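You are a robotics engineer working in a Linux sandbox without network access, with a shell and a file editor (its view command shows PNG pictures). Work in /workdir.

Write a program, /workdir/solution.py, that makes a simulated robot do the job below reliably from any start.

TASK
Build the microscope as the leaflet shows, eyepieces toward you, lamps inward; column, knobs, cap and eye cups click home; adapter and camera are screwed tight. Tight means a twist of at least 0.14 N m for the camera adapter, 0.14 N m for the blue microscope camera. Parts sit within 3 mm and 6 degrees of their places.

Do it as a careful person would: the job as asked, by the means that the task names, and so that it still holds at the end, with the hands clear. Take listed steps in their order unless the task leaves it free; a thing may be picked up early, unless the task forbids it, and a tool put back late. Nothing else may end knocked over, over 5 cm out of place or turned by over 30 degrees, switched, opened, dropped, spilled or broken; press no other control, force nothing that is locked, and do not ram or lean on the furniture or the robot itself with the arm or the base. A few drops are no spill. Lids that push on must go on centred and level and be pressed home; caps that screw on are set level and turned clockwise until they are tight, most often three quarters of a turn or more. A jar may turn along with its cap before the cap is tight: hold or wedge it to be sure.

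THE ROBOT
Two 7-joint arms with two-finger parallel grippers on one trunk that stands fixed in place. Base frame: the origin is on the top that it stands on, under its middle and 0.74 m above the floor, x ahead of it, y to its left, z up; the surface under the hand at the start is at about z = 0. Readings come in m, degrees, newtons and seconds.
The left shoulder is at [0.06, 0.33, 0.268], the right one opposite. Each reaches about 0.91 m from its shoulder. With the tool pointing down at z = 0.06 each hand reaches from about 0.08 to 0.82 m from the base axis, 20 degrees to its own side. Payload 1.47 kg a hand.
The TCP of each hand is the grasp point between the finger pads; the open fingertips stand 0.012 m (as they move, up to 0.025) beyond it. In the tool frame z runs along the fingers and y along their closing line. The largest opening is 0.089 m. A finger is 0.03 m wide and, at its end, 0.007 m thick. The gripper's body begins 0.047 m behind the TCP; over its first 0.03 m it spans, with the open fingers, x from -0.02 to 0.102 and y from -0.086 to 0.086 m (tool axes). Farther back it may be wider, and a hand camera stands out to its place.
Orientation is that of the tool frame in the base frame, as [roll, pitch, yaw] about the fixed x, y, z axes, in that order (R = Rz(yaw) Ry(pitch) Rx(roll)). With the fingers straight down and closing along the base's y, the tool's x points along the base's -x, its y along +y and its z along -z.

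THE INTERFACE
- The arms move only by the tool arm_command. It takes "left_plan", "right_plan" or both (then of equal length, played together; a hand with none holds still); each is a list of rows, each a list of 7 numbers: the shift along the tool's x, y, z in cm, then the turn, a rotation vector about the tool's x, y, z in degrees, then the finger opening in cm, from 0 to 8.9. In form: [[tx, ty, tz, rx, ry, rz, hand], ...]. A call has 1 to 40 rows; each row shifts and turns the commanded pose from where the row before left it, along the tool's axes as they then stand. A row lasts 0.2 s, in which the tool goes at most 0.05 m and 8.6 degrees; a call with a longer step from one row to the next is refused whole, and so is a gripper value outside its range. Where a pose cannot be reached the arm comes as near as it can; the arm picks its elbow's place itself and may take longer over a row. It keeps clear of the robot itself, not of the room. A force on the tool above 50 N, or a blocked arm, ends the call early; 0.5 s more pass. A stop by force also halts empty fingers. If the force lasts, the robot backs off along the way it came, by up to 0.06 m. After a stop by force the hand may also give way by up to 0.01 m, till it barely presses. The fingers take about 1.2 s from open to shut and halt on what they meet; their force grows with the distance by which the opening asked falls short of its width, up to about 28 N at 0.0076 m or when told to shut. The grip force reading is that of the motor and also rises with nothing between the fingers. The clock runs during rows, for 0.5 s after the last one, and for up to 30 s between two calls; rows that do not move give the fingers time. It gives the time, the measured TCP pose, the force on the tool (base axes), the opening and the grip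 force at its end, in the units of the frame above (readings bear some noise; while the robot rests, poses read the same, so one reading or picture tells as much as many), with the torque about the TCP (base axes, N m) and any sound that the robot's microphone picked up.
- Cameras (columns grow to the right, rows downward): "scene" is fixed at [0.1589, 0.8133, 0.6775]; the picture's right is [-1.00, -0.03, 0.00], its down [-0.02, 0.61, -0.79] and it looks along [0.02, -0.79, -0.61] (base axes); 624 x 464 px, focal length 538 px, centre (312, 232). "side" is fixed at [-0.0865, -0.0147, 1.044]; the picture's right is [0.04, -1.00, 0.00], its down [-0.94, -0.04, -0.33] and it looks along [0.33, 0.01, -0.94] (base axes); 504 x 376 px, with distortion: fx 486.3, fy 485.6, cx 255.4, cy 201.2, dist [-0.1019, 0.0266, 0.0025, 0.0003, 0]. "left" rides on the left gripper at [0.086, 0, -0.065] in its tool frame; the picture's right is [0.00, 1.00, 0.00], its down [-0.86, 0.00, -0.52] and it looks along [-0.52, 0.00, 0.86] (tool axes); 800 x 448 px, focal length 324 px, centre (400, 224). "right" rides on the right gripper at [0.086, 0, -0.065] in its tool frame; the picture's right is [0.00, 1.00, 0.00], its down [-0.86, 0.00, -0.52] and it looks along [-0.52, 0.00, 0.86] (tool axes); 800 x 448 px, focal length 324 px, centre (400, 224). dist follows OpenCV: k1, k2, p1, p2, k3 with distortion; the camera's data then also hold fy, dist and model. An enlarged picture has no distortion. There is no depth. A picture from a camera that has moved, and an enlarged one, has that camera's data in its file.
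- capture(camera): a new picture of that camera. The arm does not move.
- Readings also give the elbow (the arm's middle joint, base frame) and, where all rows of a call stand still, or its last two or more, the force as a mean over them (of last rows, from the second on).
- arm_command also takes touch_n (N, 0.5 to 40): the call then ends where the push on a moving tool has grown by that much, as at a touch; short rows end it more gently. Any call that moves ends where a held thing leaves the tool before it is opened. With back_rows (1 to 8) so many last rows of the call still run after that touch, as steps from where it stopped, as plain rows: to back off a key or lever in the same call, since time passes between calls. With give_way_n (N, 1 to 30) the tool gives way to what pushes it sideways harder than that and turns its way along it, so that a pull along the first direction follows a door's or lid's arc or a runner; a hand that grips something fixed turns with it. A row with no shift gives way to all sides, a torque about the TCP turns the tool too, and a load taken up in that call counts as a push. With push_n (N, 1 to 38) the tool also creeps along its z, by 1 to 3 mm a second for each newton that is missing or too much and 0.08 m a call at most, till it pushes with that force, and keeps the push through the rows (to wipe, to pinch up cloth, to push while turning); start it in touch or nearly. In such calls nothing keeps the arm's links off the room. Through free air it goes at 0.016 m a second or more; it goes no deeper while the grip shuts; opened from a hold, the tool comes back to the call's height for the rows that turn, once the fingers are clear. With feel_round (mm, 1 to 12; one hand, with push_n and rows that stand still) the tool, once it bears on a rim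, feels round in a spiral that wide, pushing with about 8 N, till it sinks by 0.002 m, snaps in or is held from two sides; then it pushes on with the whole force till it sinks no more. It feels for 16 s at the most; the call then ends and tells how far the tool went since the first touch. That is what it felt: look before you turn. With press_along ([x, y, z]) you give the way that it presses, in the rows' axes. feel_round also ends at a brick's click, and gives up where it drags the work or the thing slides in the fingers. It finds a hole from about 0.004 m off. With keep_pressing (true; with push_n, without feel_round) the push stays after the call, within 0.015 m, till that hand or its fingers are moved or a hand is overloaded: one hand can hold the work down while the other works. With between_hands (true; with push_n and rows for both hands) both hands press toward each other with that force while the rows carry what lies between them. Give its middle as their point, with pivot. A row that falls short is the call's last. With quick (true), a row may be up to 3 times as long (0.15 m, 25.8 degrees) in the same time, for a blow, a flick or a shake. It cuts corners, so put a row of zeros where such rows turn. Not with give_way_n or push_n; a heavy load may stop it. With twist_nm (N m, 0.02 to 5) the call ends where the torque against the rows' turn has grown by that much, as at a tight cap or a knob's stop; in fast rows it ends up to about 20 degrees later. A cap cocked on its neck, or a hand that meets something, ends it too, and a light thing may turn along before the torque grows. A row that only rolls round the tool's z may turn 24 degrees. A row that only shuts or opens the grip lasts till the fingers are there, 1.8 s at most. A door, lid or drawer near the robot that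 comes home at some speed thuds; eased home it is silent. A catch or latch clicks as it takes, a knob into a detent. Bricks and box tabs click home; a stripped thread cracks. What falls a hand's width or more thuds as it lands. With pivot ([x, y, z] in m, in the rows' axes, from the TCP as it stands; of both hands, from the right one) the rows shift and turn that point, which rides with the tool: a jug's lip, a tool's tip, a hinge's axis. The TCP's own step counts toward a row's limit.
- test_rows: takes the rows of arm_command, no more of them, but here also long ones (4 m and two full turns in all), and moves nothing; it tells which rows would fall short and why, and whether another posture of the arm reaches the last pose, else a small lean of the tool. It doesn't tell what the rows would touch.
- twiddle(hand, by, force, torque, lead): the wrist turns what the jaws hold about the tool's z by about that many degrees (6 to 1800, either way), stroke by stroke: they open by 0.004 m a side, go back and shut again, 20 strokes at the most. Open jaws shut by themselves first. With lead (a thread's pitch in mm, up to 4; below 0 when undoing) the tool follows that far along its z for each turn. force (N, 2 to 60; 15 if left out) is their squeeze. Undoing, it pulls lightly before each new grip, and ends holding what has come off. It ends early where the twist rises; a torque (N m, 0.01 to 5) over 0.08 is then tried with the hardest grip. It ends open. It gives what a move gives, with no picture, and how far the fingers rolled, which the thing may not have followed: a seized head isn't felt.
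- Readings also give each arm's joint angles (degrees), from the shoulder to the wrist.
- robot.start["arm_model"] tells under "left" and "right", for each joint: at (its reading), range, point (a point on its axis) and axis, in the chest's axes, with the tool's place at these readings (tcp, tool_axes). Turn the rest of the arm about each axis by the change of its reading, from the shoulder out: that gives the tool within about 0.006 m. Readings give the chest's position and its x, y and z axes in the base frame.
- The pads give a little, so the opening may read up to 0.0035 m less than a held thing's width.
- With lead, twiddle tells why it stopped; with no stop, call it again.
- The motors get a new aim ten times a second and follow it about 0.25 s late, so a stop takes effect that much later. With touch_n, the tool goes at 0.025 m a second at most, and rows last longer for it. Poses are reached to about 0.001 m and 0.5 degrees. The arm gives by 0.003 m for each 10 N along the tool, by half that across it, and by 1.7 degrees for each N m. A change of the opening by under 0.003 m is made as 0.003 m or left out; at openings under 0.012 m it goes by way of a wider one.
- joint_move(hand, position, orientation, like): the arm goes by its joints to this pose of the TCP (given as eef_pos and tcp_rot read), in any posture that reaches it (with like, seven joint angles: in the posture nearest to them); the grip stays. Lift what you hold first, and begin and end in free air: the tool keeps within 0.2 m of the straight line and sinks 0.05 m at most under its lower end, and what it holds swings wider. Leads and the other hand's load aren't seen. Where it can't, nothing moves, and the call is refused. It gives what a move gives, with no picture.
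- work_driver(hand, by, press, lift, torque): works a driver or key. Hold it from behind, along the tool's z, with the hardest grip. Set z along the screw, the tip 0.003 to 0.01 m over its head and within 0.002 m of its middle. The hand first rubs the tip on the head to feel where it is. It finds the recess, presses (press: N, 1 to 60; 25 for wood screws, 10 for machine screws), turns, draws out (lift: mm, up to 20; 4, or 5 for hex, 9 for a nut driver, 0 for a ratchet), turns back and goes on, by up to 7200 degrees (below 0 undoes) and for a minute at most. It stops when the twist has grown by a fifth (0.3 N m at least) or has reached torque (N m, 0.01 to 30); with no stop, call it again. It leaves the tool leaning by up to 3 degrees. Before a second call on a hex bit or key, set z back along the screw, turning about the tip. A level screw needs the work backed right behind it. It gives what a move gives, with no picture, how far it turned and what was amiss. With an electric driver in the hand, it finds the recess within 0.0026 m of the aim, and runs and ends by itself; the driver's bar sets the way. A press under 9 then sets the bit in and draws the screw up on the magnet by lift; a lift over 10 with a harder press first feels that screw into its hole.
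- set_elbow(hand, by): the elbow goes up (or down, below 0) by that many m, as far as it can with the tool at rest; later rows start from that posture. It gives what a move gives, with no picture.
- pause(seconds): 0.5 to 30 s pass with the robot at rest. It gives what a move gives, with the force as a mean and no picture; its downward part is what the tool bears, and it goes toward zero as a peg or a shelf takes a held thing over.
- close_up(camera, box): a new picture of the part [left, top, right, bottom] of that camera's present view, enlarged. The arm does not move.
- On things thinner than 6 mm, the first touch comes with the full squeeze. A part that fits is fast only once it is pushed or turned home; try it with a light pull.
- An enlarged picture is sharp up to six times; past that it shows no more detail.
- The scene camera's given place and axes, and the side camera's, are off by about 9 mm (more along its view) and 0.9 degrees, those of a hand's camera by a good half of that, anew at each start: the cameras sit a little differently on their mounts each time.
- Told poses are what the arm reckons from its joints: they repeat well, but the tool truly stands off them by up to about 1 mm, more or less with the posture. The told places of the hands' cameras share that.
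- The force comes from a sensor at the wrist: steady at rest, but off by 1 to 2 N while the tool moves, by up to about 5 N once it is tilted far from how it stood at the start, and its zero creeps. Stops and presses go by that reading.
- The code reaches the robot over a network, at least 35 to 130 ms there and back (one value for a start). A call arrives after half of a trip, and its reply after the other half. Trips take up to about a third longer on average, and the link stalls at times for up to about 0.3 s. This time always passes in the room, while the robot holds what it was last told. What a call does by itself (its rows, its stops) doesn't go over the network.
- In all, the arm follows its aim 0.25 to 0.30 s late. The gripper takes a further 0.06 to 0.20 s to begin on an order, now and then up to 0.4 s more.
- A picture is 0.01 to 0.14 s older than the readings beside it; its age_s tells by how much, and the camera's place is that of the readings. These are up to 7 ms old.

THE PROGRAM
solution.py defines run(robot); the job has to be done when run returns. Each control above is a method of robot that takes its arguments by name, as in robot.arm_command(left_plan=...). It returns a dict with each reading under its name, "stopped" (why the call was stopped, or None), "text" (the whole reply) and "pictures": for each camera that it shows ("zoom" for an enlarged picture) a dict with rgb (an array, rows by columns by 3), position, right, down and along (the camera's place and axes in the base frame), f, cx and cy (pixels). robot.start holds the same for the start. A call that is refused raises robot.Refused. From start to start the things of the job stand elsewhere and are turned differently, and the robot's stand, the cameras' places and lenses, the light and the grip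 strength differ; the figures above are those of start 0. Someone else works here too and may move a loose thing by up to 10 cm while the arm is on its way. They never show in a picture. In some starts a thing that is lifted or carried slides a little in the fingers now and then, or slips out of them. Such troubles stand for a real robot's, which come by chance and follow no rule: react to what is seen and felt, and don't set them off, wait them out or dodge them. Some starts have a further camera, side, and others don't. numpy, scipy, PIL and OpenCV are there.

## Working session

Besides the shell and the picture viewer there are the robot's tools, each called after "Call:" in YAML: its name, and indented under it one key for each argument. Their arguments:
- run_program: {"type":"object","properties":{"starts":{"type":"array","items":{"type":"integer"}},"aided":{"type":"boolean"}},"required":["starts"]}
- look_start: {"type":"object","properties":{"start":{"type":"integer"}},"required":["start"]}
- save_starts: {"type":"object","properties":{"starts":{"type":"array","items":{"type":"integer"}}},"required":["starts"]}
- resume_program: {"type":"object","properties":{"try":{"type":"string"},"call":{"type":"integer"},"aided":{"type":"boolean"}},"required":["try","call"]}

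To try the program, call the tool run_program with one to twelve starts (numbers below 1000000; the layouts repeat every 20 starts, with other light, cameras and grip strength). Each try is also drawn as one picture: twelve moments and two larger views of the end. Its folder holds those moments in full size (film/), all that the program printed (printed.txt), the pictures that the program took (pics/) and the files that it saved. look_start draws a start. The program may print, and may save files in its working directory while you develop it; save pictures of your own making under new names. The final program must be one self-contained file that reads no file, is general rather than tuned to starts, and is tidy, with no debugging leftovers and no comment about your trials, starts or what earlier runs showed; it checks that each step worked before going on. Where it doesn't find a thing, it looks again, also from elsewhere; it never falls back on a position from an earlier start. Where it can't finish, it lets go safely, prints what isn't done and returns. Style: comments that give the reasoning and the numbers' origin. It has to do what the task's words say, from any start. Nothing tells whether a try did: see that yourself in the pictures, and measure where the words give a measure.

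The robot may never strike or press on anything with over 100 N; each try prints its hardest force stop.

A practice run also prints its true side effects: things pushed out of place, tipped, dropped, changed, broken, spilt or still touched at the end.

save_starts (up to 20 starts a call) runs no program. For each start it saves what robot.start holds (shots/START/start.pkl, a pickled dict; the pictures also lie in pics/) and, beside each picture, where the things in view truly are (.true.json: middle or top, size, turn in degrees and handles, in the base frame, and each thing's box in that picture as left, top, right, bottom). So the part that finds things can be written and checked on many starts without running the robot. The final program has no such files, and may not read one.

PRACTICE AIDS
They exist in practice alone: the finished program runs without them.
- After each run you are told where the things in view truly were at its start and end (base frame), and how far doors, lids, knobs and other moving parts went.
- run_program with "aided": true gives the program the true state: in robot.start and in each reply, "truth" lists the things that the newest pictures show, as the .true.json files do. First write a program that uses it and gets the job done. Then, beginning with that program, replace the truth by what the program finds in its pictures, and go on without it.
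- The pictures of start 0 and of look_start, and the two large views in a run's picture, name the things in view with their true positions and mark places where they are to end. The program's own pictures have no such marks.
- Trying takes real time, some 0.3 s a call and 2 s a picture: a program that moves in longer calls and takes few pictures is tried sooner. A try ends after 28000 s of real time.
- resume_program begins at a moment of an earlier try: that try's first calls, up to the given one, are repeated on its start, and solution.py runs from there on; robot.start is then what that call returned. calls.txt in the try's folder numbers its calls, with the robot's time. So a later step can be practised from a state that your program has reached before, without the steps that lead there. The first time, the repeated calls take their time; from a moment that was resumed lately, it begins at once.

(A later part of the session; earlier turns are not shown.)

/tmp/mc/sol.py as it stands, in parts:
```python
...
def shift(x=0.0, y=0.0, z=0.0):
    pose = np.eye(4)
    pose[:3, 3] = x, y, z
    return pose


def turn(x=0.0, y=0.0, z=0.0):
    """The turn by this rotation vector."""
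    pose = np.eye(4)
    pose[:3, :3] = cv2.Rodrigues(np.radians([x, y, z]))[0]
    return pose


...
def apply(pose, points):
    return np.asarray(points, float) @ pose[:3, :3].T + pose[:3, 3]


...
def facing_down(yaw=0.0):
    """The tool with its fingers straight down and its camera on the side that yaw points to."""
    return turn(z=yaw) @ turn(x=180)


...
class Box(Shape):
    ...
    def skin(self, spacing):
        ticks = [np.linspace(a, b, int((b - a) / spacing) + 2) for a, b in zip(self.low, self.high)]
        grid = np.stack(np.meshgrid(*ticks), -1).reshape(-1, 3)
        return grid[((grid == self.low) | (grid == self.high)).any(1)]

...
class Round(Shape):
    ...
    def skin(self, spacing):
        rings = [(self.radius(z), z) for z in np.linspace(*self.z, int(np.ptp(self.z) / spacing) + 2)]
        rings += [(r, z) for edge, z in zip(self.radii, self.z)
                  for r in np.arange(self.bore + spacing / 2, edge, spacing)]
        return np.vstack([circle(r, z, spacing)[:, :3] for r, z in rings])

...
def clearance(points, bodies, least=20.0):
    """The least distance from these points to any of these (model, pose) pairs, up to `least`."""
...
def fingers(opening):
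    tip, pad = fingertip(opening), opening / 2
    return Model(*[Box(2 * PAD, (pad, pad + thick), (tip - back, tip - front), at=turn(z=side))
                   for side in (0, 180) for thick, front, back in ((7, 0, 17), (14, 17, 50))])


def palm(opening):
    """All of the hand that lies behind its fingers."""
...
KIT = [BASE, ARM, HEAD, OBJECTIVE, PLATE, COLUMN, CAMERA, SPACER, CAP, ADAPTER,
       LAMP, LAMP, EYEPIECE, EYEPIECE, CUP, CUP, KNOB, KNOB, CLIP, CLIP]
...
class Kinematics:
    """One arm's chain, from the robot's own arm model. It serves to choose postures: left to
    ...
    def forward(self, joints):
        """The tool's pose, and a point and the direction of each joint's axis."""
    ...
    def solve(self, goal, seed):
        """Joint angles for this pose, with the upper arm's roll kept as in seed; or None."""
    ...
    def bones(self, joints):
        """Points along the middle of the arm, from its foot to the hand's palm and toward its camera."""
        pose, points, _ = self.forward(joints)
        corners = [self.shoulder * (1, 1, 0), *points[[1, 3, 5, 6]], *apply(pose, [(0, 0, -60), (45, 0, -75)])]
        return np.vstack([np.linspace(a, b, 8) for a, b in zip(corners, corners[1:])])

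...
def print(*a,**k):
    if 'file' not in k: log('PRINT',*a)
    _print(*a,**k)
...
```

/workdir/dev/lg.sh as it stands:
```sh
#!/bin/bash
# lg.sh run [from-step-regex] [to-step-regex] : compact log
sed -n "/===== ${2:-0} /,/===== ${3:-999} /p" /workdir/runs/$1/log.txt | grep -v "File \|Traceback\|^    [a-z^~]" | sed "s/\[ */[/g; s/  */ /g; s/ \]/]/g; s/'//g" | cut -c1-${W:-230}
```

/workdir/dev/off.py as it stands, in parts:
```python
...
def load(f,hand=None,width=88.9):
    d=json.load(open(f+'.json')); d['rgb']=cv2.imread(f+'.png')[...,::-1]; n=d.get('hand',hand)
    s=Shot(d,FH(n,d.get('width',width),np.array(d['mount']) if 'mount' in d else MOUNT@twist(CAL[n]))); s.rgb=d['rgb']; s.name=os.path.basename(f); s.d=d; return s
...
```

View /workdir/pics/a.png

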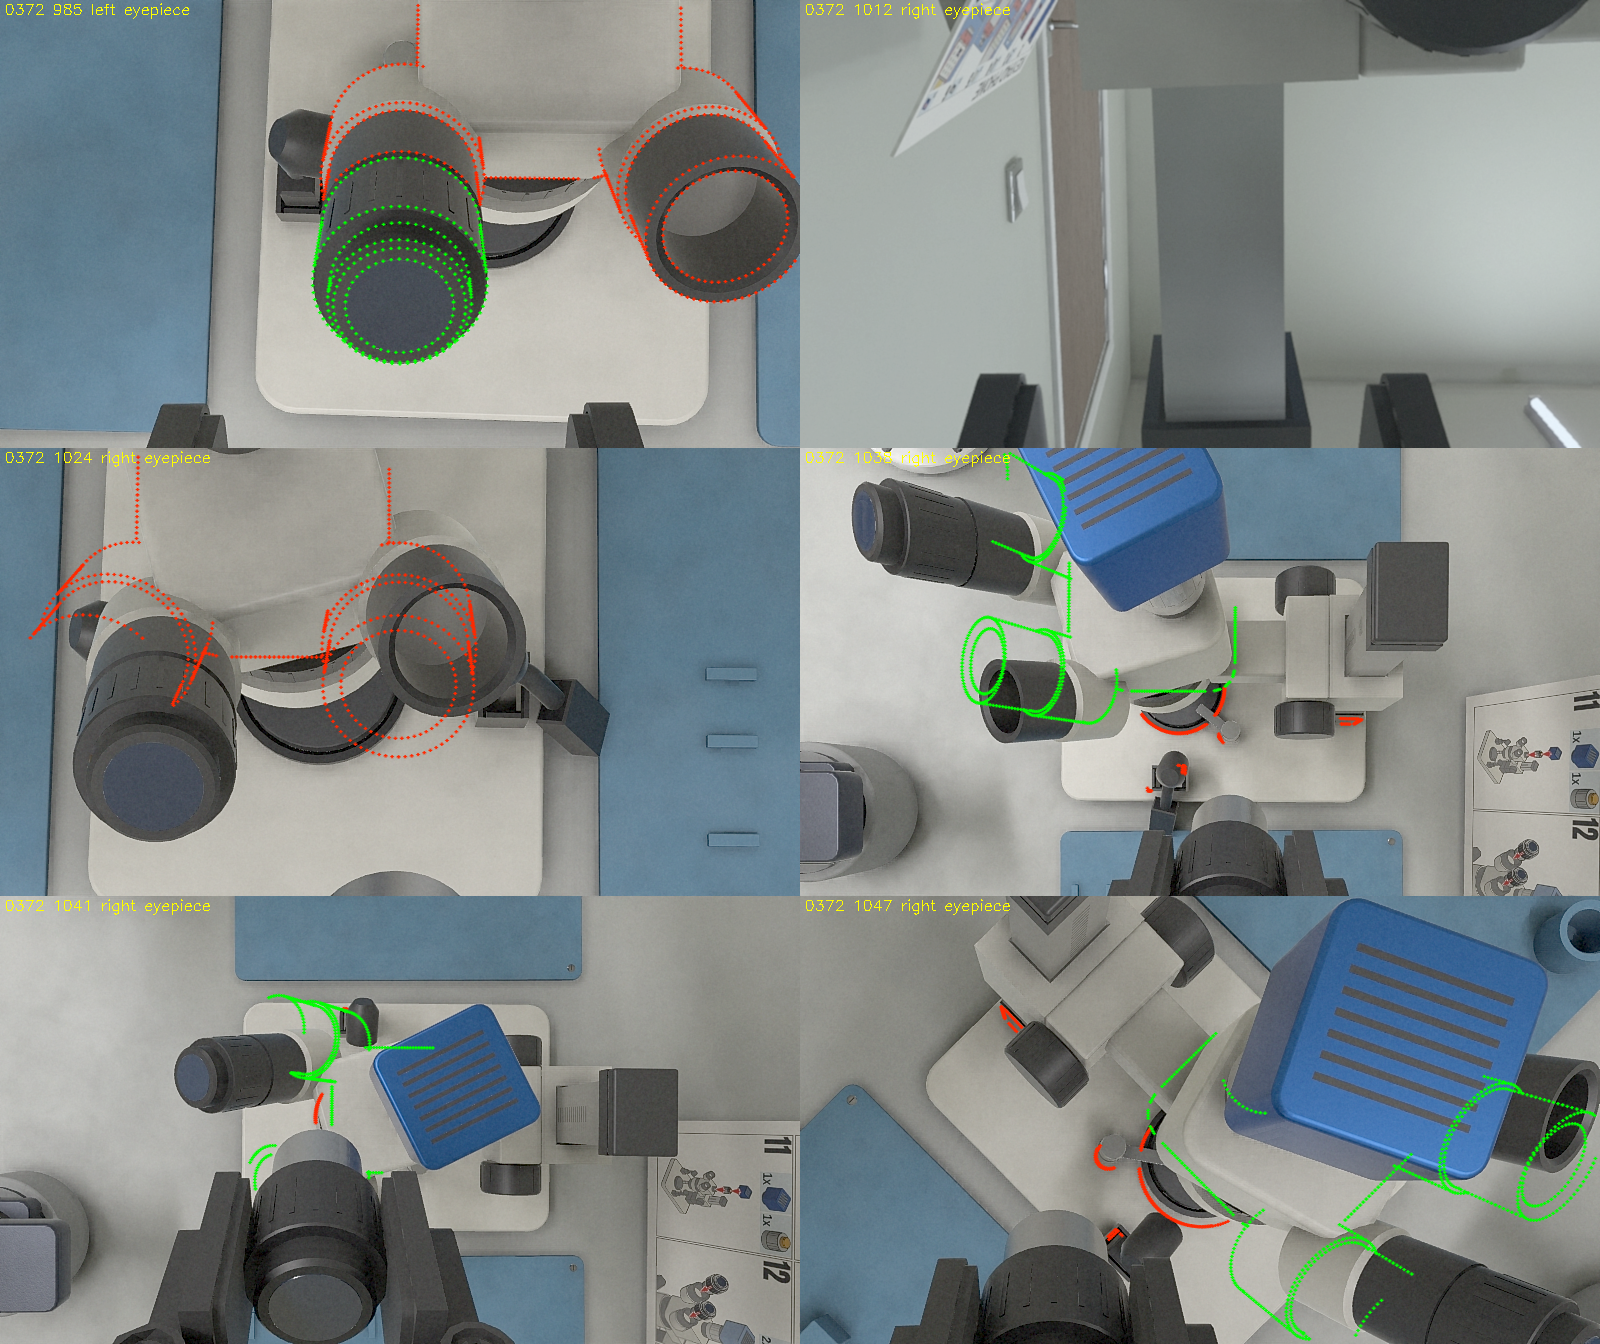

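```bash
cd /workdir; W=190 bash dev/lg.sh 037_start12 16 17 | cut -c1-170 | head -32; cat > dev/t_sw.py <<'E'
exec(open('/workdir/dev/off.py').read())
S=pickle.load(open('runs/037_start2/state_16.pkl','rb')); st=S['static']
chest=shift(*(1000*np.array(st['chest position']))); ch=Kinematics(st['arm_model']['left'],chest)
bodies=[(k.model,p) for k,(p,_) in zip(KIT,S['things']) if p is not None]; names=[k.name for k,(p,_) in zip(KIT,S['things']) if p is not None]
T=shift(153.5,119.8,289.9)@facing_down(2)@turn(y=36)
if T[0,2]<0: T=shift(153.5,119.8,289.9)@facing_down(2)@turn(y=-36)
for seed in([138,-53,-16,144,-41,111,126],[138,-53,-10,144,-41,111,126]):
  q0=ch.solve(T,seed); print(q0); q1=np.array([85,-14,4,125,-29,77,96.]); q2=np.array([58,26,20,103,-10,54,83.])
  bulk=np.vstack([fingers(45).skin(6),palm(45).skin(10)])
  for a,b in((q0,q1),(q1,q2)):
    for s in np.linspace(0,1,9):
        q=a+s*(b-a); P=ch.forward(q)[0]; c=[clearance(apply(P,bulk),[x],80) for x in bodies]; cb=[clearance(ch.bones(q),[x],200) for x in bodies]
        print(P[:3,3].round(),round(min(c)),names[np.argmin(c)],'bones',round(min(cb)),names[np.argmin(cb)])
  break
E
python3 dev/t_sw.py
```

```text
644 ===== 16 right eyepiece real 2391
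644 CHOSE left lean 0/36 w 30 yaw 30 to 37 0.6s
645 r 3 t1241 p [374.9 72.1 172.7] y-89 F [-7.9 1.5 9.7] M [-0.13, 0.15, -0.11] w20.1 
646 r 3 t1242 p [374.8 72. 172.7] y-89 F [-5.4 3.1 6.6] M [-0.08, 0.12, -0.07] w20.1 
647 r 3 t1244 p [374.7 72. 172.7] y-89 F [-2.7 5. 3.8] M [-0.07, 0.09, -0.03] w20.1 
648 r 3 t1245 p [374.6 72. 172.7] y-89 F [-3. 3.2 4.3] M [-0.06, 0.09, -0.01] w20.1 
649 r 3 t1246 p [374.6 72. 172.7] y-89 F [-2.5 3.6 2.3] M [-0.05, 0.04, -0.03] w20.1 
650 r 3 t1247 p [374.6 72. 172.7] y-89 F [-1.5 3.7 3.5] M [-0.06, 0.05, -0.02] w20.1 
651 r 3 t1248 p [374.6 72. 172.7] y-89 F [-1.5 3.8 3.6] M [-0.06, 0.05, -0.03] w20.1 
652 r 3 t1250 p [374.6 72. 172.8] y-89 F [-1.4 3.8 3.6] M [-0.05, 0.05, -0.02] w20.1 
653 r 1 t1251 p [374.5 71.7 172.4] y-90 F [-0.6 1.7 0.9] M [-0.22, -0.01, -0.09] w40.3 
654 r 4 t1252 p [375.3 20.1 188.3] y-89 F [-0.8 1.5 1.2] M [-0.24, -0.02, -0.13] w40.3 
655 r swing t1255 p [430.1 -359.5 400.7] y-0 F [0. 1. 0.3] M [-0.18, 0.01, -0.02] w40.3 q [-3 -19 -2 108 0 91 -4] 
656 l 1 t1257 p [152.1 117.2 292.7] y2 F [0.4 0.3 -0.7] M [-0.03, -0.02, -0.02] w44.8 
657 l swing t1259 p [176.4 -49.2 292.1] y14 F [0.7 0.3 -0.6] M [-0.04, 0.05, 0.0] w44.8 q [87 -14 2 124 -29 77 111] 
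658 l swing t1260 p [199.1 -213.7 121.6] y30 F [0.5 0.6 -0.2] M [-0.1, 0.08, -0.01] w44.8 q [59 25 20 103 -10 53 113] 
659 SEE eyepiece [659] True met [0.97] moved [-0.2 -0.2 0.2 -0.1 -0.1 -0.] at [198.2 -214.3 5.2 -0.1 -0.1 0.]
660 l 17 {touch_n: 6} t1265 p [197.8 -214.6 52.4] y30 F [0.4 0.4 -0.4] M [-0.08, 0.07, 0.0] w44.8 
661 SEE eyepiece [661] True met [0.96] moved [-0.1 -0.1 0. -0. 0. -0.] at [198.1 -214.4 5.2 -0.1 -0. 0.]
661 SEE eyepiece [659, 661] True met [0.97] moved [0.2 0.1 0.1 0. -0.1 0.] at [198.4 -214.2 5.4 -0.1 -0.1 0.]
662 l 1 t1266 p [197.8 -214.6 52.5] y30 F [0.4 0.7 -0.3] M [-0.08, 0.09, 0.0] w29.6 
663 l 9 {touch_n: 25} t1269 p [198.2 -214.8 80.6] y30 F [0.5 0.5 -0.7] M [-0.08, 0.08, -0.01] w29.6 
664 l 4 t1271 p [197.9 -214.6 120.5] y30 F [0.3 0.3 -0.9] M [-0.06, 0.04, 0.0] w29.6 
665 l swing t1273 p [165.5 -79.5 325.] y27 F [0.6 0.4 -1.1] M [-0.06, 0.05, -0.02] w29.6 q [74 -10 12 114 -20 80 116] 
666 l swing t1274 p [131.1 54.7 324.4] y37 F [0.6 0.3 -1.1] M [-0.04, 0.03, -0.02] w29.6 q [102 -38 2 139 -33 89 139] 
667 r 1 t1275 p [430.3 -358.8 400.3] y-0 F [-0.2 0.9 0.2] M [-0.15, -0.01, -0.02] w40.3 
668 r swing t1278 p [375.5 20.5 188.4] y-90 F [-0.3 1.5 1.2] M [-0.23, 0.0, -0.07] w40.3 q [15 0 10 147 103 64 33] [LIKE [25. 0. 0. 147. 103. 64. 33.]]
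670 r 13 {touch_n: 4} t1281 p [375.6 72.1 173.6] y-89 F [-0.6 1.6 1.2] M [-0.26, 0.0, -0.1] w40.3 
671 r 1 t1282 p [374.5 72.2 173.4] y-89 F [-3. 1.5 1.4] M [-0.27, 0.03, -0.05] w20.1 
672 r 3 t1284 p [374.6 72.3 173.4] y-89 F [-5.9 -1.2 5.1] M [-0.29, 0.08, -0.1] w20.1 
673 r 3 t1285 p [374.7 72.3 173.4] y-90 F [-8. -1.1 7.6] M [-0.31, 0.13, -0.14] w20.1 
674 r 3 t1286 p [374.7 72.3 173.4] y-90 F [-8.7 -1.9 9.9] M [-0.32, 0.17, -0.12] w20.1 
[129.53 -55.79 -16.   151.02 -43.45 103.83 121.71]
[154. 120. 290.] 49 eyepiece bones 129 eyepiece
[152. 106. 301.] 58 eyepiece bones 139 eyepiece
[151.  90. 309.] 66 eyepiece bones 148 eyepiece
[151.  71. 314.] 71 eyepiece bones 156 eyepiece
[151.  50. 316.] 77 eyepiece bones 164 eyepiece
[154.  28. 314.] 80 base bones 172 eyepiece
[159.   4. 308.] 80 base bones 175 microscope camera
[166. -21. 299.] 80 base bones 173 microscope head
[175. -46. 287.] 80 base bones 172 microscope head
[175. -46. 287.] 80 base bones 172 microscope head
[174. -69. 270.] 80 base bones 175 microscope head
[174. -92. 250.] 80 base bones 180 microscope head
[ 175. -114.  228.] 80 base bones 188 microscope head
[ 177. -135.  206.] 80 base bones 191 base
[ 180. -156.  183.] 80 base bones 191 base
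[ 185. -175.  160.] 80 base bones 169 eyepiece
[ 190. -194.  138.] 61 eyepiece bones 145 eyepiece
[ 198. -211.  116.] 41 eyepiece bones 123 eyepiece
```

```bash
cd /workdir; awk '$1>1080' runs/037_start2/log.txt | grep -E "PRINT|REFUSED|SEE (micro|base)|snap|pop" | cut -c1-170 | head -70; for r in 033_start7 034_start7 035_start7 036_start7 037_start12 037_start2; do echo == $r; grep -B1 -E "heard: .*pop" runs/$r/log.txt | cut -c1-170; echo releases $(grep -cE "^[0-9]+ +[lr] 1 .*17[23]\.[0-9]?\] y-?(8|9)[0-9] .* w(39|40)" runs/$r/log.txt); done
```

```text
1092    r 3  t2017 p [374.2  72.  172.6] y-91 F [-9.6 -3.5 14. ] M [0.04, 0.29, 0.27] w20.0    ['heard: snap']
1096 SEE microscope head [1096] False met [0.21, 0.18, 0.22, 0.18, 0.24, 0.36, 0.23, 0.37, 0.28, 0.16, 0.19] moved [-0.  0.  0.  0.  0. -0.] at [263.4  93.  122.5  -0.1  
1100    r 3  t2026 p [374.   71.8 172.6] y-91 F [-4.6  0.2  3.4] M [0.09, -0.08, 0.16] w20.0    ['heard: pop']
1114 REFUSED joint_move was refused: it found no way there; nothing moved
1116 REFUSED joint_move was refused: it found no way there; nothing moved
1119 SEE base [1110, 1113, 1119] True met [0.34, 0.42, 0.26, 0.41, 0.36] moved [ 2.   1.1  0.  -0.  -0.  -1.1] at [263.2  93.8  24.1  -0.   -0.3  -2.8]
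1119 SEE microscope head [1110, 1113, 1119] False met [0.13, 0.11, 0.13, 0.14, 0.14, 0.19, 0.13, 0.19, 0.13, 0.15, 0.11] moved [ 0.  0.  0. -0.  0.  0.] at [265.4  94.  1
1119 PRINT The right eyepiece: the head isn't where it was.
1122 REFUSED joint_move was refused: it found no way there; nothing moved
1124 REFUSED joint_move was refused: it found no way there; nothing moved
1126 REFUSED joint_move was refused: it found no way there; nothing moved
1127 REFUSED joint_move was refused: it found no way there; nothing moved
1129 REFUSED joint_move was refused: it found no way there; nothing moved
1129 PRINT The right eyepiece: no free way for the left hand.
1167 SEE microscope head [1167] False met [0.2, 0.19, 0.2, 0.18, 0.24, 0.34, 0.21, 0.33, 0.3, 0.11, 0.17] moved [ 0.  0. -0.  0.  0.  0.] at [265.4  94.  122.6  -0.1  -1.
1185 REFUSED joint_move was refused: it found no way there; nothing moved
1187 REFUSED joint_move was refused: it found no way there; nothing moved
1189 REFUSED joint_move was refused: it found no way there; nothing moved
1190 REFUSED joint_move was refused: it found no way there; nothing moved
1192 REFUSED joint_move was refused: it found no way there; nothing moved
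1192 PRINT The right eyepiece: no free way for the left hand.
1209 SEE microscope head [1209] False met [0.22, 0.21, 0.2, 0.14, 0.25, 0.35, 0.22, 0.32, 0.3, 0.12, 0.18] moved [ 0.  0. -0.  0.  0.  0.] at [265.4  94.  122.6  -0.1  -1
1227 REFUSED joint_move was refused: it found no way there; nothing moved
1229 REFUSED joint_move was refused: it found no way there; nothing moved
1231 REFUSED joint_move was refused: it found no way there; nothing moved
1232 REFUSED joint_move was refused: it found no way there; nothing moved
1234 REFUSED joint_move was refused: it found no way there; nothing moved
1234 PRINT The right eyepiece: no free way for the left hand.
1272 SEE microscope head [1272] False met [0.15, 0.12, 0.19, 0.13, 0.2, 0.34, 0.13, 0.31, 0.15, 0.18, 0.16] moved [ 0.  0. -0.  0.  0.  0.] at [265.4  94.  122.6  -0.1  -
1290 REFUSED joint_move was refused: it found no way there; nothing moved
1292 REFUSED joint_move was refused: it found no way there; nothing moved
1294 REFUSED joint_move was refused: it found no way there; nothing moved
1295 REFUSED joint_move was refused: it found no way there; nothing moved
1297 REFUSED joint_move was refused: it found no way there; nothing moved
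1297 PRINT The right eyepiece: no free way for the left hand.
1313    r 3 {'push_n': 17.132250519899497, 'keep_pressing': True} t2333 p [373.8  71.8 173.6] y-91 F [-12.4  -2.9  14.4] M [0.12, 0.36, 0.28] w20.0 q [ 20   6  15 143 115
1314 SEE microscope head [1314] False met [0.16, 0.15, 0.17, 0.14, 0.19, 0.35, 0.11, 0.31, 0.15, 0.19, 0.18] moved [ 0.  0. -0.  0.  0.  0.] at [265.4  94.  122.6  -0.1  
1323    r 1  t2344 p [374.6  70.6 173.6] y-92 F [-0.9 -0.1  0.4] M [0.01, 0.05, -0.09] w39.6    ['heard: pop']
1332 REFUSED joint_move was refused: it found no way there; nothing moved
1334 REFUSED joint_move was refused: it found no way there; nothing moved
1336 REFUSED joint_move was refused: it found no way there; nothing moved
1337 REFUSED joint_move was refused: it found no way there; nothing moved
1339 REFUSED joint_move was refused: it found no way there; nothing moved
1339 PRINT The right eyepiece: no free way for the left hand.
1352 PRINT FAILED right eyepiece Failure("the right eyepiece couldn't be fitted in 8 tries")
== 033_start7
releases 0
== 034_start7
541    r 1  t1037 p [279.6  88.6 240.8] y-161 F [0.  0.5 0.4] M [0.07, 0.04, -0.02] w29.3   
542    r 40 {'push_n': 2, 'give_way_n': 1.5, 'twist_nm': 0.08} t1049 p [278.8  87.9 239.9] y39 F [-0.4 -0.3  2.7] M [-0.04, 0.06, 0.01] w29.3 q [ 46   1  16 114  -1  66  
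--
654    r 3  t1321 p [280.2  87.8 273.2] y-175 F [ 0.7 -1.3  0.5] M [-0.18, -0.09, 0.0] w42.0   
655    r 3  t1322 p [280.2  89.6 272.8] y-175 F [-0.9 -1.7  0.7] M [-0.25, -0.01, -0.01] w42.0   ['heard: pop']
--
843    l 15 {'touch_n': 3} t1656 p [172.2 124.  266.8] y113 F [-4.5  1.4  0.2] M [-0.15, -0.54, -0.08] w26.4   ['TOUCH']
844    l 17 {'touch_n': 17} t1658 p [172.5 123.6 265.3] y113 F [-4.1  1.2  0. ] M [-0.13, -0.53, -0.09] w26.4   ['heard: pop, snap', 'TOUCH']
releases 7
== 035_start7
releases 0
== 036_start7
releases 2
== 037_start12
releases 8
== 037_start2
393 PRINT The focus arm: it sticks 6 mm short of home.
394    l 31 {'touch_n': 15} t728 p [337.2  91.  258.9] y180 F [ 0.1 -0.1 -3. ] M [0.01, 0.0, 0.02] w54.0    ['heard: pop']
--
993    r 3  t1865 p [374.2  72.1 173.6] y-90 F [-0.4  0.1  0.6] M [0.2, 0.02, 0.15] w20.0    
994    r 1  t1866 p [374.1  72.2 173.6] y-91 F [-0.4 -0.4  0.4] M [0.0, 0.05, -0.01] w39.6    ['heard: pop']
--
1099    r 3  t2025 p [374.   71.9 172.6] y-91 F [-3.7  0.7  5.3] M [0.13, 0.19, 0.36] w20.0    
1100    r 3  t2026 p [374.   71.8 172.6] y-91 F [-4.6  0.2  3.4] M [0.09, -0.08, 0.16] w20.0    ['heard: pop']
--
1322    r 3  t2343 p [373.5  71.7 173.7] y-91 F [-2.3  2.   1. ] M [0.19, 0.28, 0.42] w20.0    
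1323    r 1  t2344 p [374.6  70.6 173.6] y-92 F [-0.9 -0.1  0.4] M [0.01, 0.05, -0.09] w39.6    ['heard: pop']
releases 9
```

```bash
cd /workdir; wc -l src/*.py; cat src/p1_*.py src/p2_*.py
```

```text
    85 src/p1_frames.py
   235 src/p2_shapes.py
   163 src/p3_kit.py
   271 src/p4_arm.py
   143 src/p5_vision.py
   138 src/p6_search.py
   283 src/p7_bench.py
   783 src/p8_job.py
  2101 total
import contextlib
import functools
import itertools
import re

import cv2
import numpy as np
from scipy.spatial.transform import Rotation

# ----------------------------------------------------------------------------------------
# Frames. Lengths are in mm and angles in degrees throughout; a pose is a 4 x 4 matrix.
# ----------------------------------------------------------------------------------------

UP = np.array([0.0, 0.0, 1.0])


def shift(x=0.0, y=0.0, z=0.0):
    pose = np.eye(4)
    pose[:3, 3] = x, y, z
    return pose


def turn(x=0.0, y=0.0, z=0.0):
    """The turn by this rotation vector."""
    pose = np.eye(4)
    pose[:3, :3] = cv2.Rodrigues(np.radians([x, y, z]))[0]
    return pose


def twist(six):
    """A shift followed by a turn, from their six numbers."""
    pose = turn(*six[3:])
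    pose[:3, 3] = six[:3]
    return pose


def untwist(pose):
    return np.r_[pose[:3, 3], Rotation.from_matrix(pose[:3, :3]).as_rotvec(degrees=True)]


def inv(pose):
    return np.linalg.inv(pose)


def apply(pose, points):
    return np.asarray(points, float) @ pose[:3, :3].T + pose[:3, 3]


def norm(vectors):
    return np.sqrt(np.einsum("...i,...i", vectors, vectors))


def heading(pose):
    return np.degrees(np.arctan2(pose[1, 0], pose[0, 0]))


def lean(pose):
    """How far the pose's z stands from the vertical."""
    return np.degrees(np.arccos(np.clip(pose[2, 2], -1, 1)))


def wrap(angle, period=360.0):
    return (angle + period / 2) % period - period / 2


def facing_down(yaw=0.0):
    """The tool with its fingers straight down and its camera on the side that yaw points to."""
    return turn(z=yaw) @ turn(x=180)


def points_round(middle, reach):
    return np.asarray(middle, float) + reach * np.array([*np.eye(3), *-np.eye(3)])


class Failure(Exception):
    """A step didn't work. The message says what was seen or felt."""


class NoRoom(Failure):
    """No grasp has room at both ends of a move."""


class DeadEnd(Failure):
    """A failure that no further try would mend."""


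# ----------------------------------------------------------------------------------------
# Shapes. One description of each thing serves to find it in pictures, to tell what it
# hides, and to keep the hand clear of it.
# ----------------------------------------------------------------------------------------

DARK, PALE, BLUE, GOLD, SHINY = range(5)   # a shiny thing has no colour of its own


def line(start, end, spacing):
    """Points along a line, short of its corners, each with the line's direction."""
    start, way = np.array(start, float), np.subtract(end, start)
    count = int(norm(way) / spacing) + 2
    share = 0.06 + 0.88 * (np.arange(count) + 0.5) / count
    return np.hstack([start + share[:, None] * way, np.tile(way / norm(way), (count, 1))])


def circle(radius, z, spacing):
    angle = np.linspace(0, 2 * np.pi, int(2 * np.pi * radius / spacing) + 6, endpoint=False)
    cos, sin, zero = np.cos(angle), np.sin(angle), np.zeros(len(angle))
    return np.c_[radius * cos, radius * sin, zero + z, -sin, cos, zero]


class Shape:
    """A piece of a thing, placed at `at` in the thing's frame. Without a tone it's only an
    obstacle; with `edges` off it has edges too round or too buried to measure by."""
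    solid, chamfer = True, 0.0

    def __init__(self, tone=None, at=np.eye(4), edges=True):
        self.tone, self.at, self.back = tone, at, inv(at)
        self.edges = edges and tone is not None


class Box(Shape):
    def __init__(self, x, y, z, *tone, corner=0.0, soft=0.0, **options):
        """Each size is (from, to), or one number for a width about zero. Its upright edges may be
        rounded by `corner`, and those round its top and bottom by `soft`."""
        super().__init__(*tone, **options)
        self.low, self.high = np.array([(-s / 2, s / 2) if np.isscalar(s) else s for s in (x, y, z)], float).T
        self.middle, self.soft = (self.low + self.high) / 2, soft
        # Its core is a prism with some facets to a corner. The box lies `soft` outside of that.
        facets = 3 if corner > soft else 0
        half = (self.high - self.low) / 2 - (corner, corner, soft)
        plan = np.array([half[:2] * signs + (corner - soft) * np.array([np.cos(angle), np.sin(angle)])
                         for quarter, signs in enumerate(((1, 1), (-1, 1), (-1, -1), (1, -1)))
                         for angle in np.pi / 2 * (quarter + np.linspace(0, 1, facets + 1))])
        bottom, top = (self.middle + np.c_[plan, np.full(len(plan), z)] for z in (-half[2], half[2]))
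        walls = np.cross(top - np.roll(top, 1, axis=0), (0, 0, 1))
        self.normals = np.vstack([walls / norm(walls)[:, None], (0, 0, -1), (0, 0, 1)])
        self.offsets = (self.normals * np.vstack([top, bottom[0], top[0]])).sum(1)
        self.lines = [edge for i in range(len(plan)) for edge in (   # ends, the two faces, and whether it's sharp
            (bottom[i - 1], bottom[i], i, -2, not soft), (top[i - 1], top[i], i, -1, not soft),
            (bottom[i], top[i], i, (i + 1) % len(plan), not corner))]

    def outline(self, eye, spacing):
        """Its sharp edges, and of the rounded ones those along which the view grazes it."""
        facing = self.normals @ eye > self.offsets
        lines = []
        for start, end, one, other, sharp in self.lines:
            if sharp or facing[one] != facing[other]:
                across = np.cross(end - start, eye - start)
                outward = self.soft * np.sign(across @ (start - self.middle)) * across / (norm(across) + 1e-9)
                lines.append(line(start + outward, end + outward, spacing))
        return np.vstack(lines or [np.zeros((0, 6))])

    def skin(self, spacing):
        ticks = [np.linspace(a, b, int((b - a) / spacing) + 2) for a, b in zip(self.low, self.high)]
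        grid = np.stack(np.meshgrid(*ticks), -1).reshape(-1, 3)
        return grid[((grid == self.low) | (grid == self.high)).any(1)]

    def crosses(self, eye, rays, inset):
        rates = rays @ self.normals.T
        shares = (self.offsets + 0.6 * self.soft - inset - self.normals @ eye) / np.where(rates == 0, 1e-9, rates)
        return np.where(rates < 0, shares, 0).max(1) < np.where(rates < 0, 1, shares).min(1)

    def distance(self, points):
        beyond = np.maximum(self.low - points, points - self.high)
        return norm(np.maximum(beyond, 0)) + np.minimum(beyond.max(1), 0)


class Round(Shape):
    def __init__(self, radius, z, *tone, bore=0.0, **options):
        """A cylinder about z, or a cone where radius is a pair. A bore is a hole in its top."""
        super().__init__(*tone, **options)
        self.radii, self.z = np.broadcast_to(np.array(radius, float), 2), np.array(z, float)
        self.bore, self.middle = bore, np.array([0, 0, np.mean(z)])

    def radius(self, z):
        return self.radii[0] + (self.radii[1] - self.radii[0]) * (z - self.z[0]) / (self.z[1] - self.z[0])

    def outline(self, eye, spacing):
        lines = [circle(r, z, spacing) for r, z in zip(self.radii, self.z)]
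        graze = self.radius(eye[2]) / max(norm(eye[:2]), 1e-9)
        if abs(graze) < 1:   # the two lines along which the view grazes the wall
            for angle in np.arctan2(eye[1], eye[0]) + np.array([1, -1]) * np.arccos(graze):
                ends = np.c_[self.radii * np.cos(angle), self.radii * np.sin(angle), self.z]
                lines.append(line(*ends, spacing))
        return np.vstack(lines)

    def skin(self, spacing):
        rings = [(self.radius(z), z) for z in np.linspace(*self.z, int(np.ptp(self.z) / spacing) + 2)]
        rings += [(r, z) for edge, z in zip(self.radii, self.z)
                  for r in np.arange(self.bore + spacing / 2, edge, spacing)]
        return np.vstack([circle(r, z, spacing)[:, :3] for r, z in rings])

    def crosses(self, eye, rays, inset):
        rays = np.where(np.abs(rays) < 1e-9, 1e-9, rays)
        a, b = (self.z[0] + inset - eye[2]) / rays[:, 2], (self.z[1] - inset - eye[2]) / rays[:, 2]
        enter, leave = np.clip(np.minimum(a, b), 0, 1), np.clip(np.maximum(a, b), 0, 1)
        nearest = np.clip(-(rays[:, :2] @ eye[:2]) / (rays[:, :2] ** 2).sum(1), enter, leave)
        points = eye + np.stack([enter, nearest, leave])[..., None] * rays
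        return (enter < leave) & (norm(points[..., :2]) < self.radius(points[..., 2]) - inset).any(0)

    def distance(self, points):
        z = points[:, 2]
        beyond = np.c_[norm(points[:, :2]) - self.radius(np.clip(z, *self.z)),
                       np.maximum(self.z[0] - z, z - self.z[1])]
        return norm(np.maximum(beyond, 0)) + np.minimum(beyond.max(1), 0)


class Rim(Shape):
    """An edge on a face, such as a hole's mouth: round (a radius) or square (two widths).
    Of a chamfered mouth it's the lower edge that stands out."""
    solid = False

    def __init__(self, size, z, chamfer=0.0, at=np.eye(4)):
        super().__init__(SHINY, at)
        self.size, self.z, self.chamfer = size, z, chamfer

    def outline(self, eye, spacing):
        if np.isscalar(self.size):
            return circle(self.size, self.z, spacing)
        corners = np.c_[np.array([(1, 1), (-1, 1), (-1, -1), (1, -1)]) * self.size / 2, np.full(4, self.z)]
        return np.vstack([line(corners[i - 1], corners[i], spacing) for i in range(4)])


class Stroke(Shape):
    """A single straight edge."""
    solid = False

    def __init__(self, start, end):
        super().__init__(SHINY)
        self.ends = start, end

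    def outline(self, eye, spacing):
        return line(*self.ends, spacing)


class Model:
    """Shapes that belong together. All points are given in the model's own frame."""

    def __init__(self, *shapes):
        self.shapes = shapes
        self.solids = [shape for shape in shapes if shape.solid]
        if self.solids:
            skin = self.skin(8)
            self.middle = (skin.min(0) + skin.max(0)) / 2
            self.radius = norm(skin - self.middle).max()

    def skin(self, spacing):
        """Points all over it, and one inside each of its shapes."""
        return np.vstack([apply(shape.at, [*shape.skin(spacing), shape.middle]) for shape in self.solids])

    def hides(self, eye, points, inset=0.25):
        """Which points it hides. The inset keeps its own edges in view; below zero it widens."""
        hidden = np.zeros(len(points), bool)
        for shape in self.solids:
            hidden |= shape.crosses(apply(shape.back, eye), (points - eye) @ shape.at[:3, :3], inset)
        return hidden

    def outline(self, eye, spacing):
        """The edges seen from eye: points, and their directions."""
        edges = []
        for shape in self.shapes:
            if shape.edges:
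                points, ways = np.hsplit(shape.outline(apply(shape.back, eye), spacing), 2)
                edges.append([apply(shape.at, points), apply(shape.at, points - (0, 0, shape.chamfer)),
                              ways @ shape.at[:3, :3].T])
        on_face, points, ways = map(np.vstack, zip(*edges))
        seen = ~self.hides(eye, on_face)
        return points[seen], ways[seen]

    def distance(self, points):
        return np.min([shape.distance(apply(shape.back, points)) for shape in self.solids], axis=0)


def clearance(points, bodies, least=20.0):
    """The least distance from these points to any of these (model, pose) pairs, up to `least`."""
    points = np.asarray(points)
    squares = np.einsum("ij,ij->i", points, points)
    for model, pose in bodies:
        middle = apply(pose, model.middle)
        near = points[squares - points @ (2 * middle) + middle @ middle < max(0, model.radius + least) ** 2]
        if len(near):
            least = min(least, model.distance((near - pose[:3, 3]) @ pose[:3, :3]).min())
    return least


# ----------------------------------------------------------------------------------------
# The gripper, in the tool frame. Sizes are from the robot's data and from close-ups.
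# ----------------------------------------------------------------------------------------

WIDE_OPEN = 88.9
PAD = 15.5   # half a finger's width
# The hand's camera as it is told: right along the tool's y, looking 31 degrees off its z.
MOUNT = shift(86.2, 0, -65) @ turn(y=-31.16) @ turn(z=90)


def tool_behind(picture):
    """The tool's pose, from where a hand camera's picture is told to have been taken."""
    camera = shift(*(1000 * np.array(picture["position"])))
    camera[:3, :3] = Rotation.from_matrix(np.c_[picture["right"], picture["down"], picture["along"]]).as_matrix()
    return camera @ inv(MOUNT)


def fingertip(opening):
    """How far the tips stand beyond the TCP. Each finger swings on a link 55 mm long, which
    stands 35.5 mm outward and 42 mm forward when the hand is wide open."""
    return 10.4 + np.sqrt(55 ** 2 - (35.465 - (WIDE_OPEN - opening) / 2) ** 2) - 42.04


def fingers(opening):
    tip, pad = fingertip(opening), opening / 2
    return Model(*[Box(2 * PAD, (pad, pad + thick), (tip - back, tip - front), at=turn(z=side))
                   for side in (0, 180) for thick, front, back in ((7, 0, 17), (14, 17, 50))])


def palm(opening):
    """All of the hand that lies behind its fingers."""
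    links = [Box(36, (max(opening / 2 - 5, 0), opening / 2 + 41), (-95, fingertip(opening) - 50), at=turn(z=side))
             for side in (0, 180)]
    return Model(*links,
                 Box(40, 110, (-77, -47)), Box(76, 110, (-200, -77)), Box((-56, -20), 44, (-125, -79)),
                 Box((66, 104), 44, (-95, -54)), Box((38, 80), 16, (-130, -80)))   # camera and its rod
```

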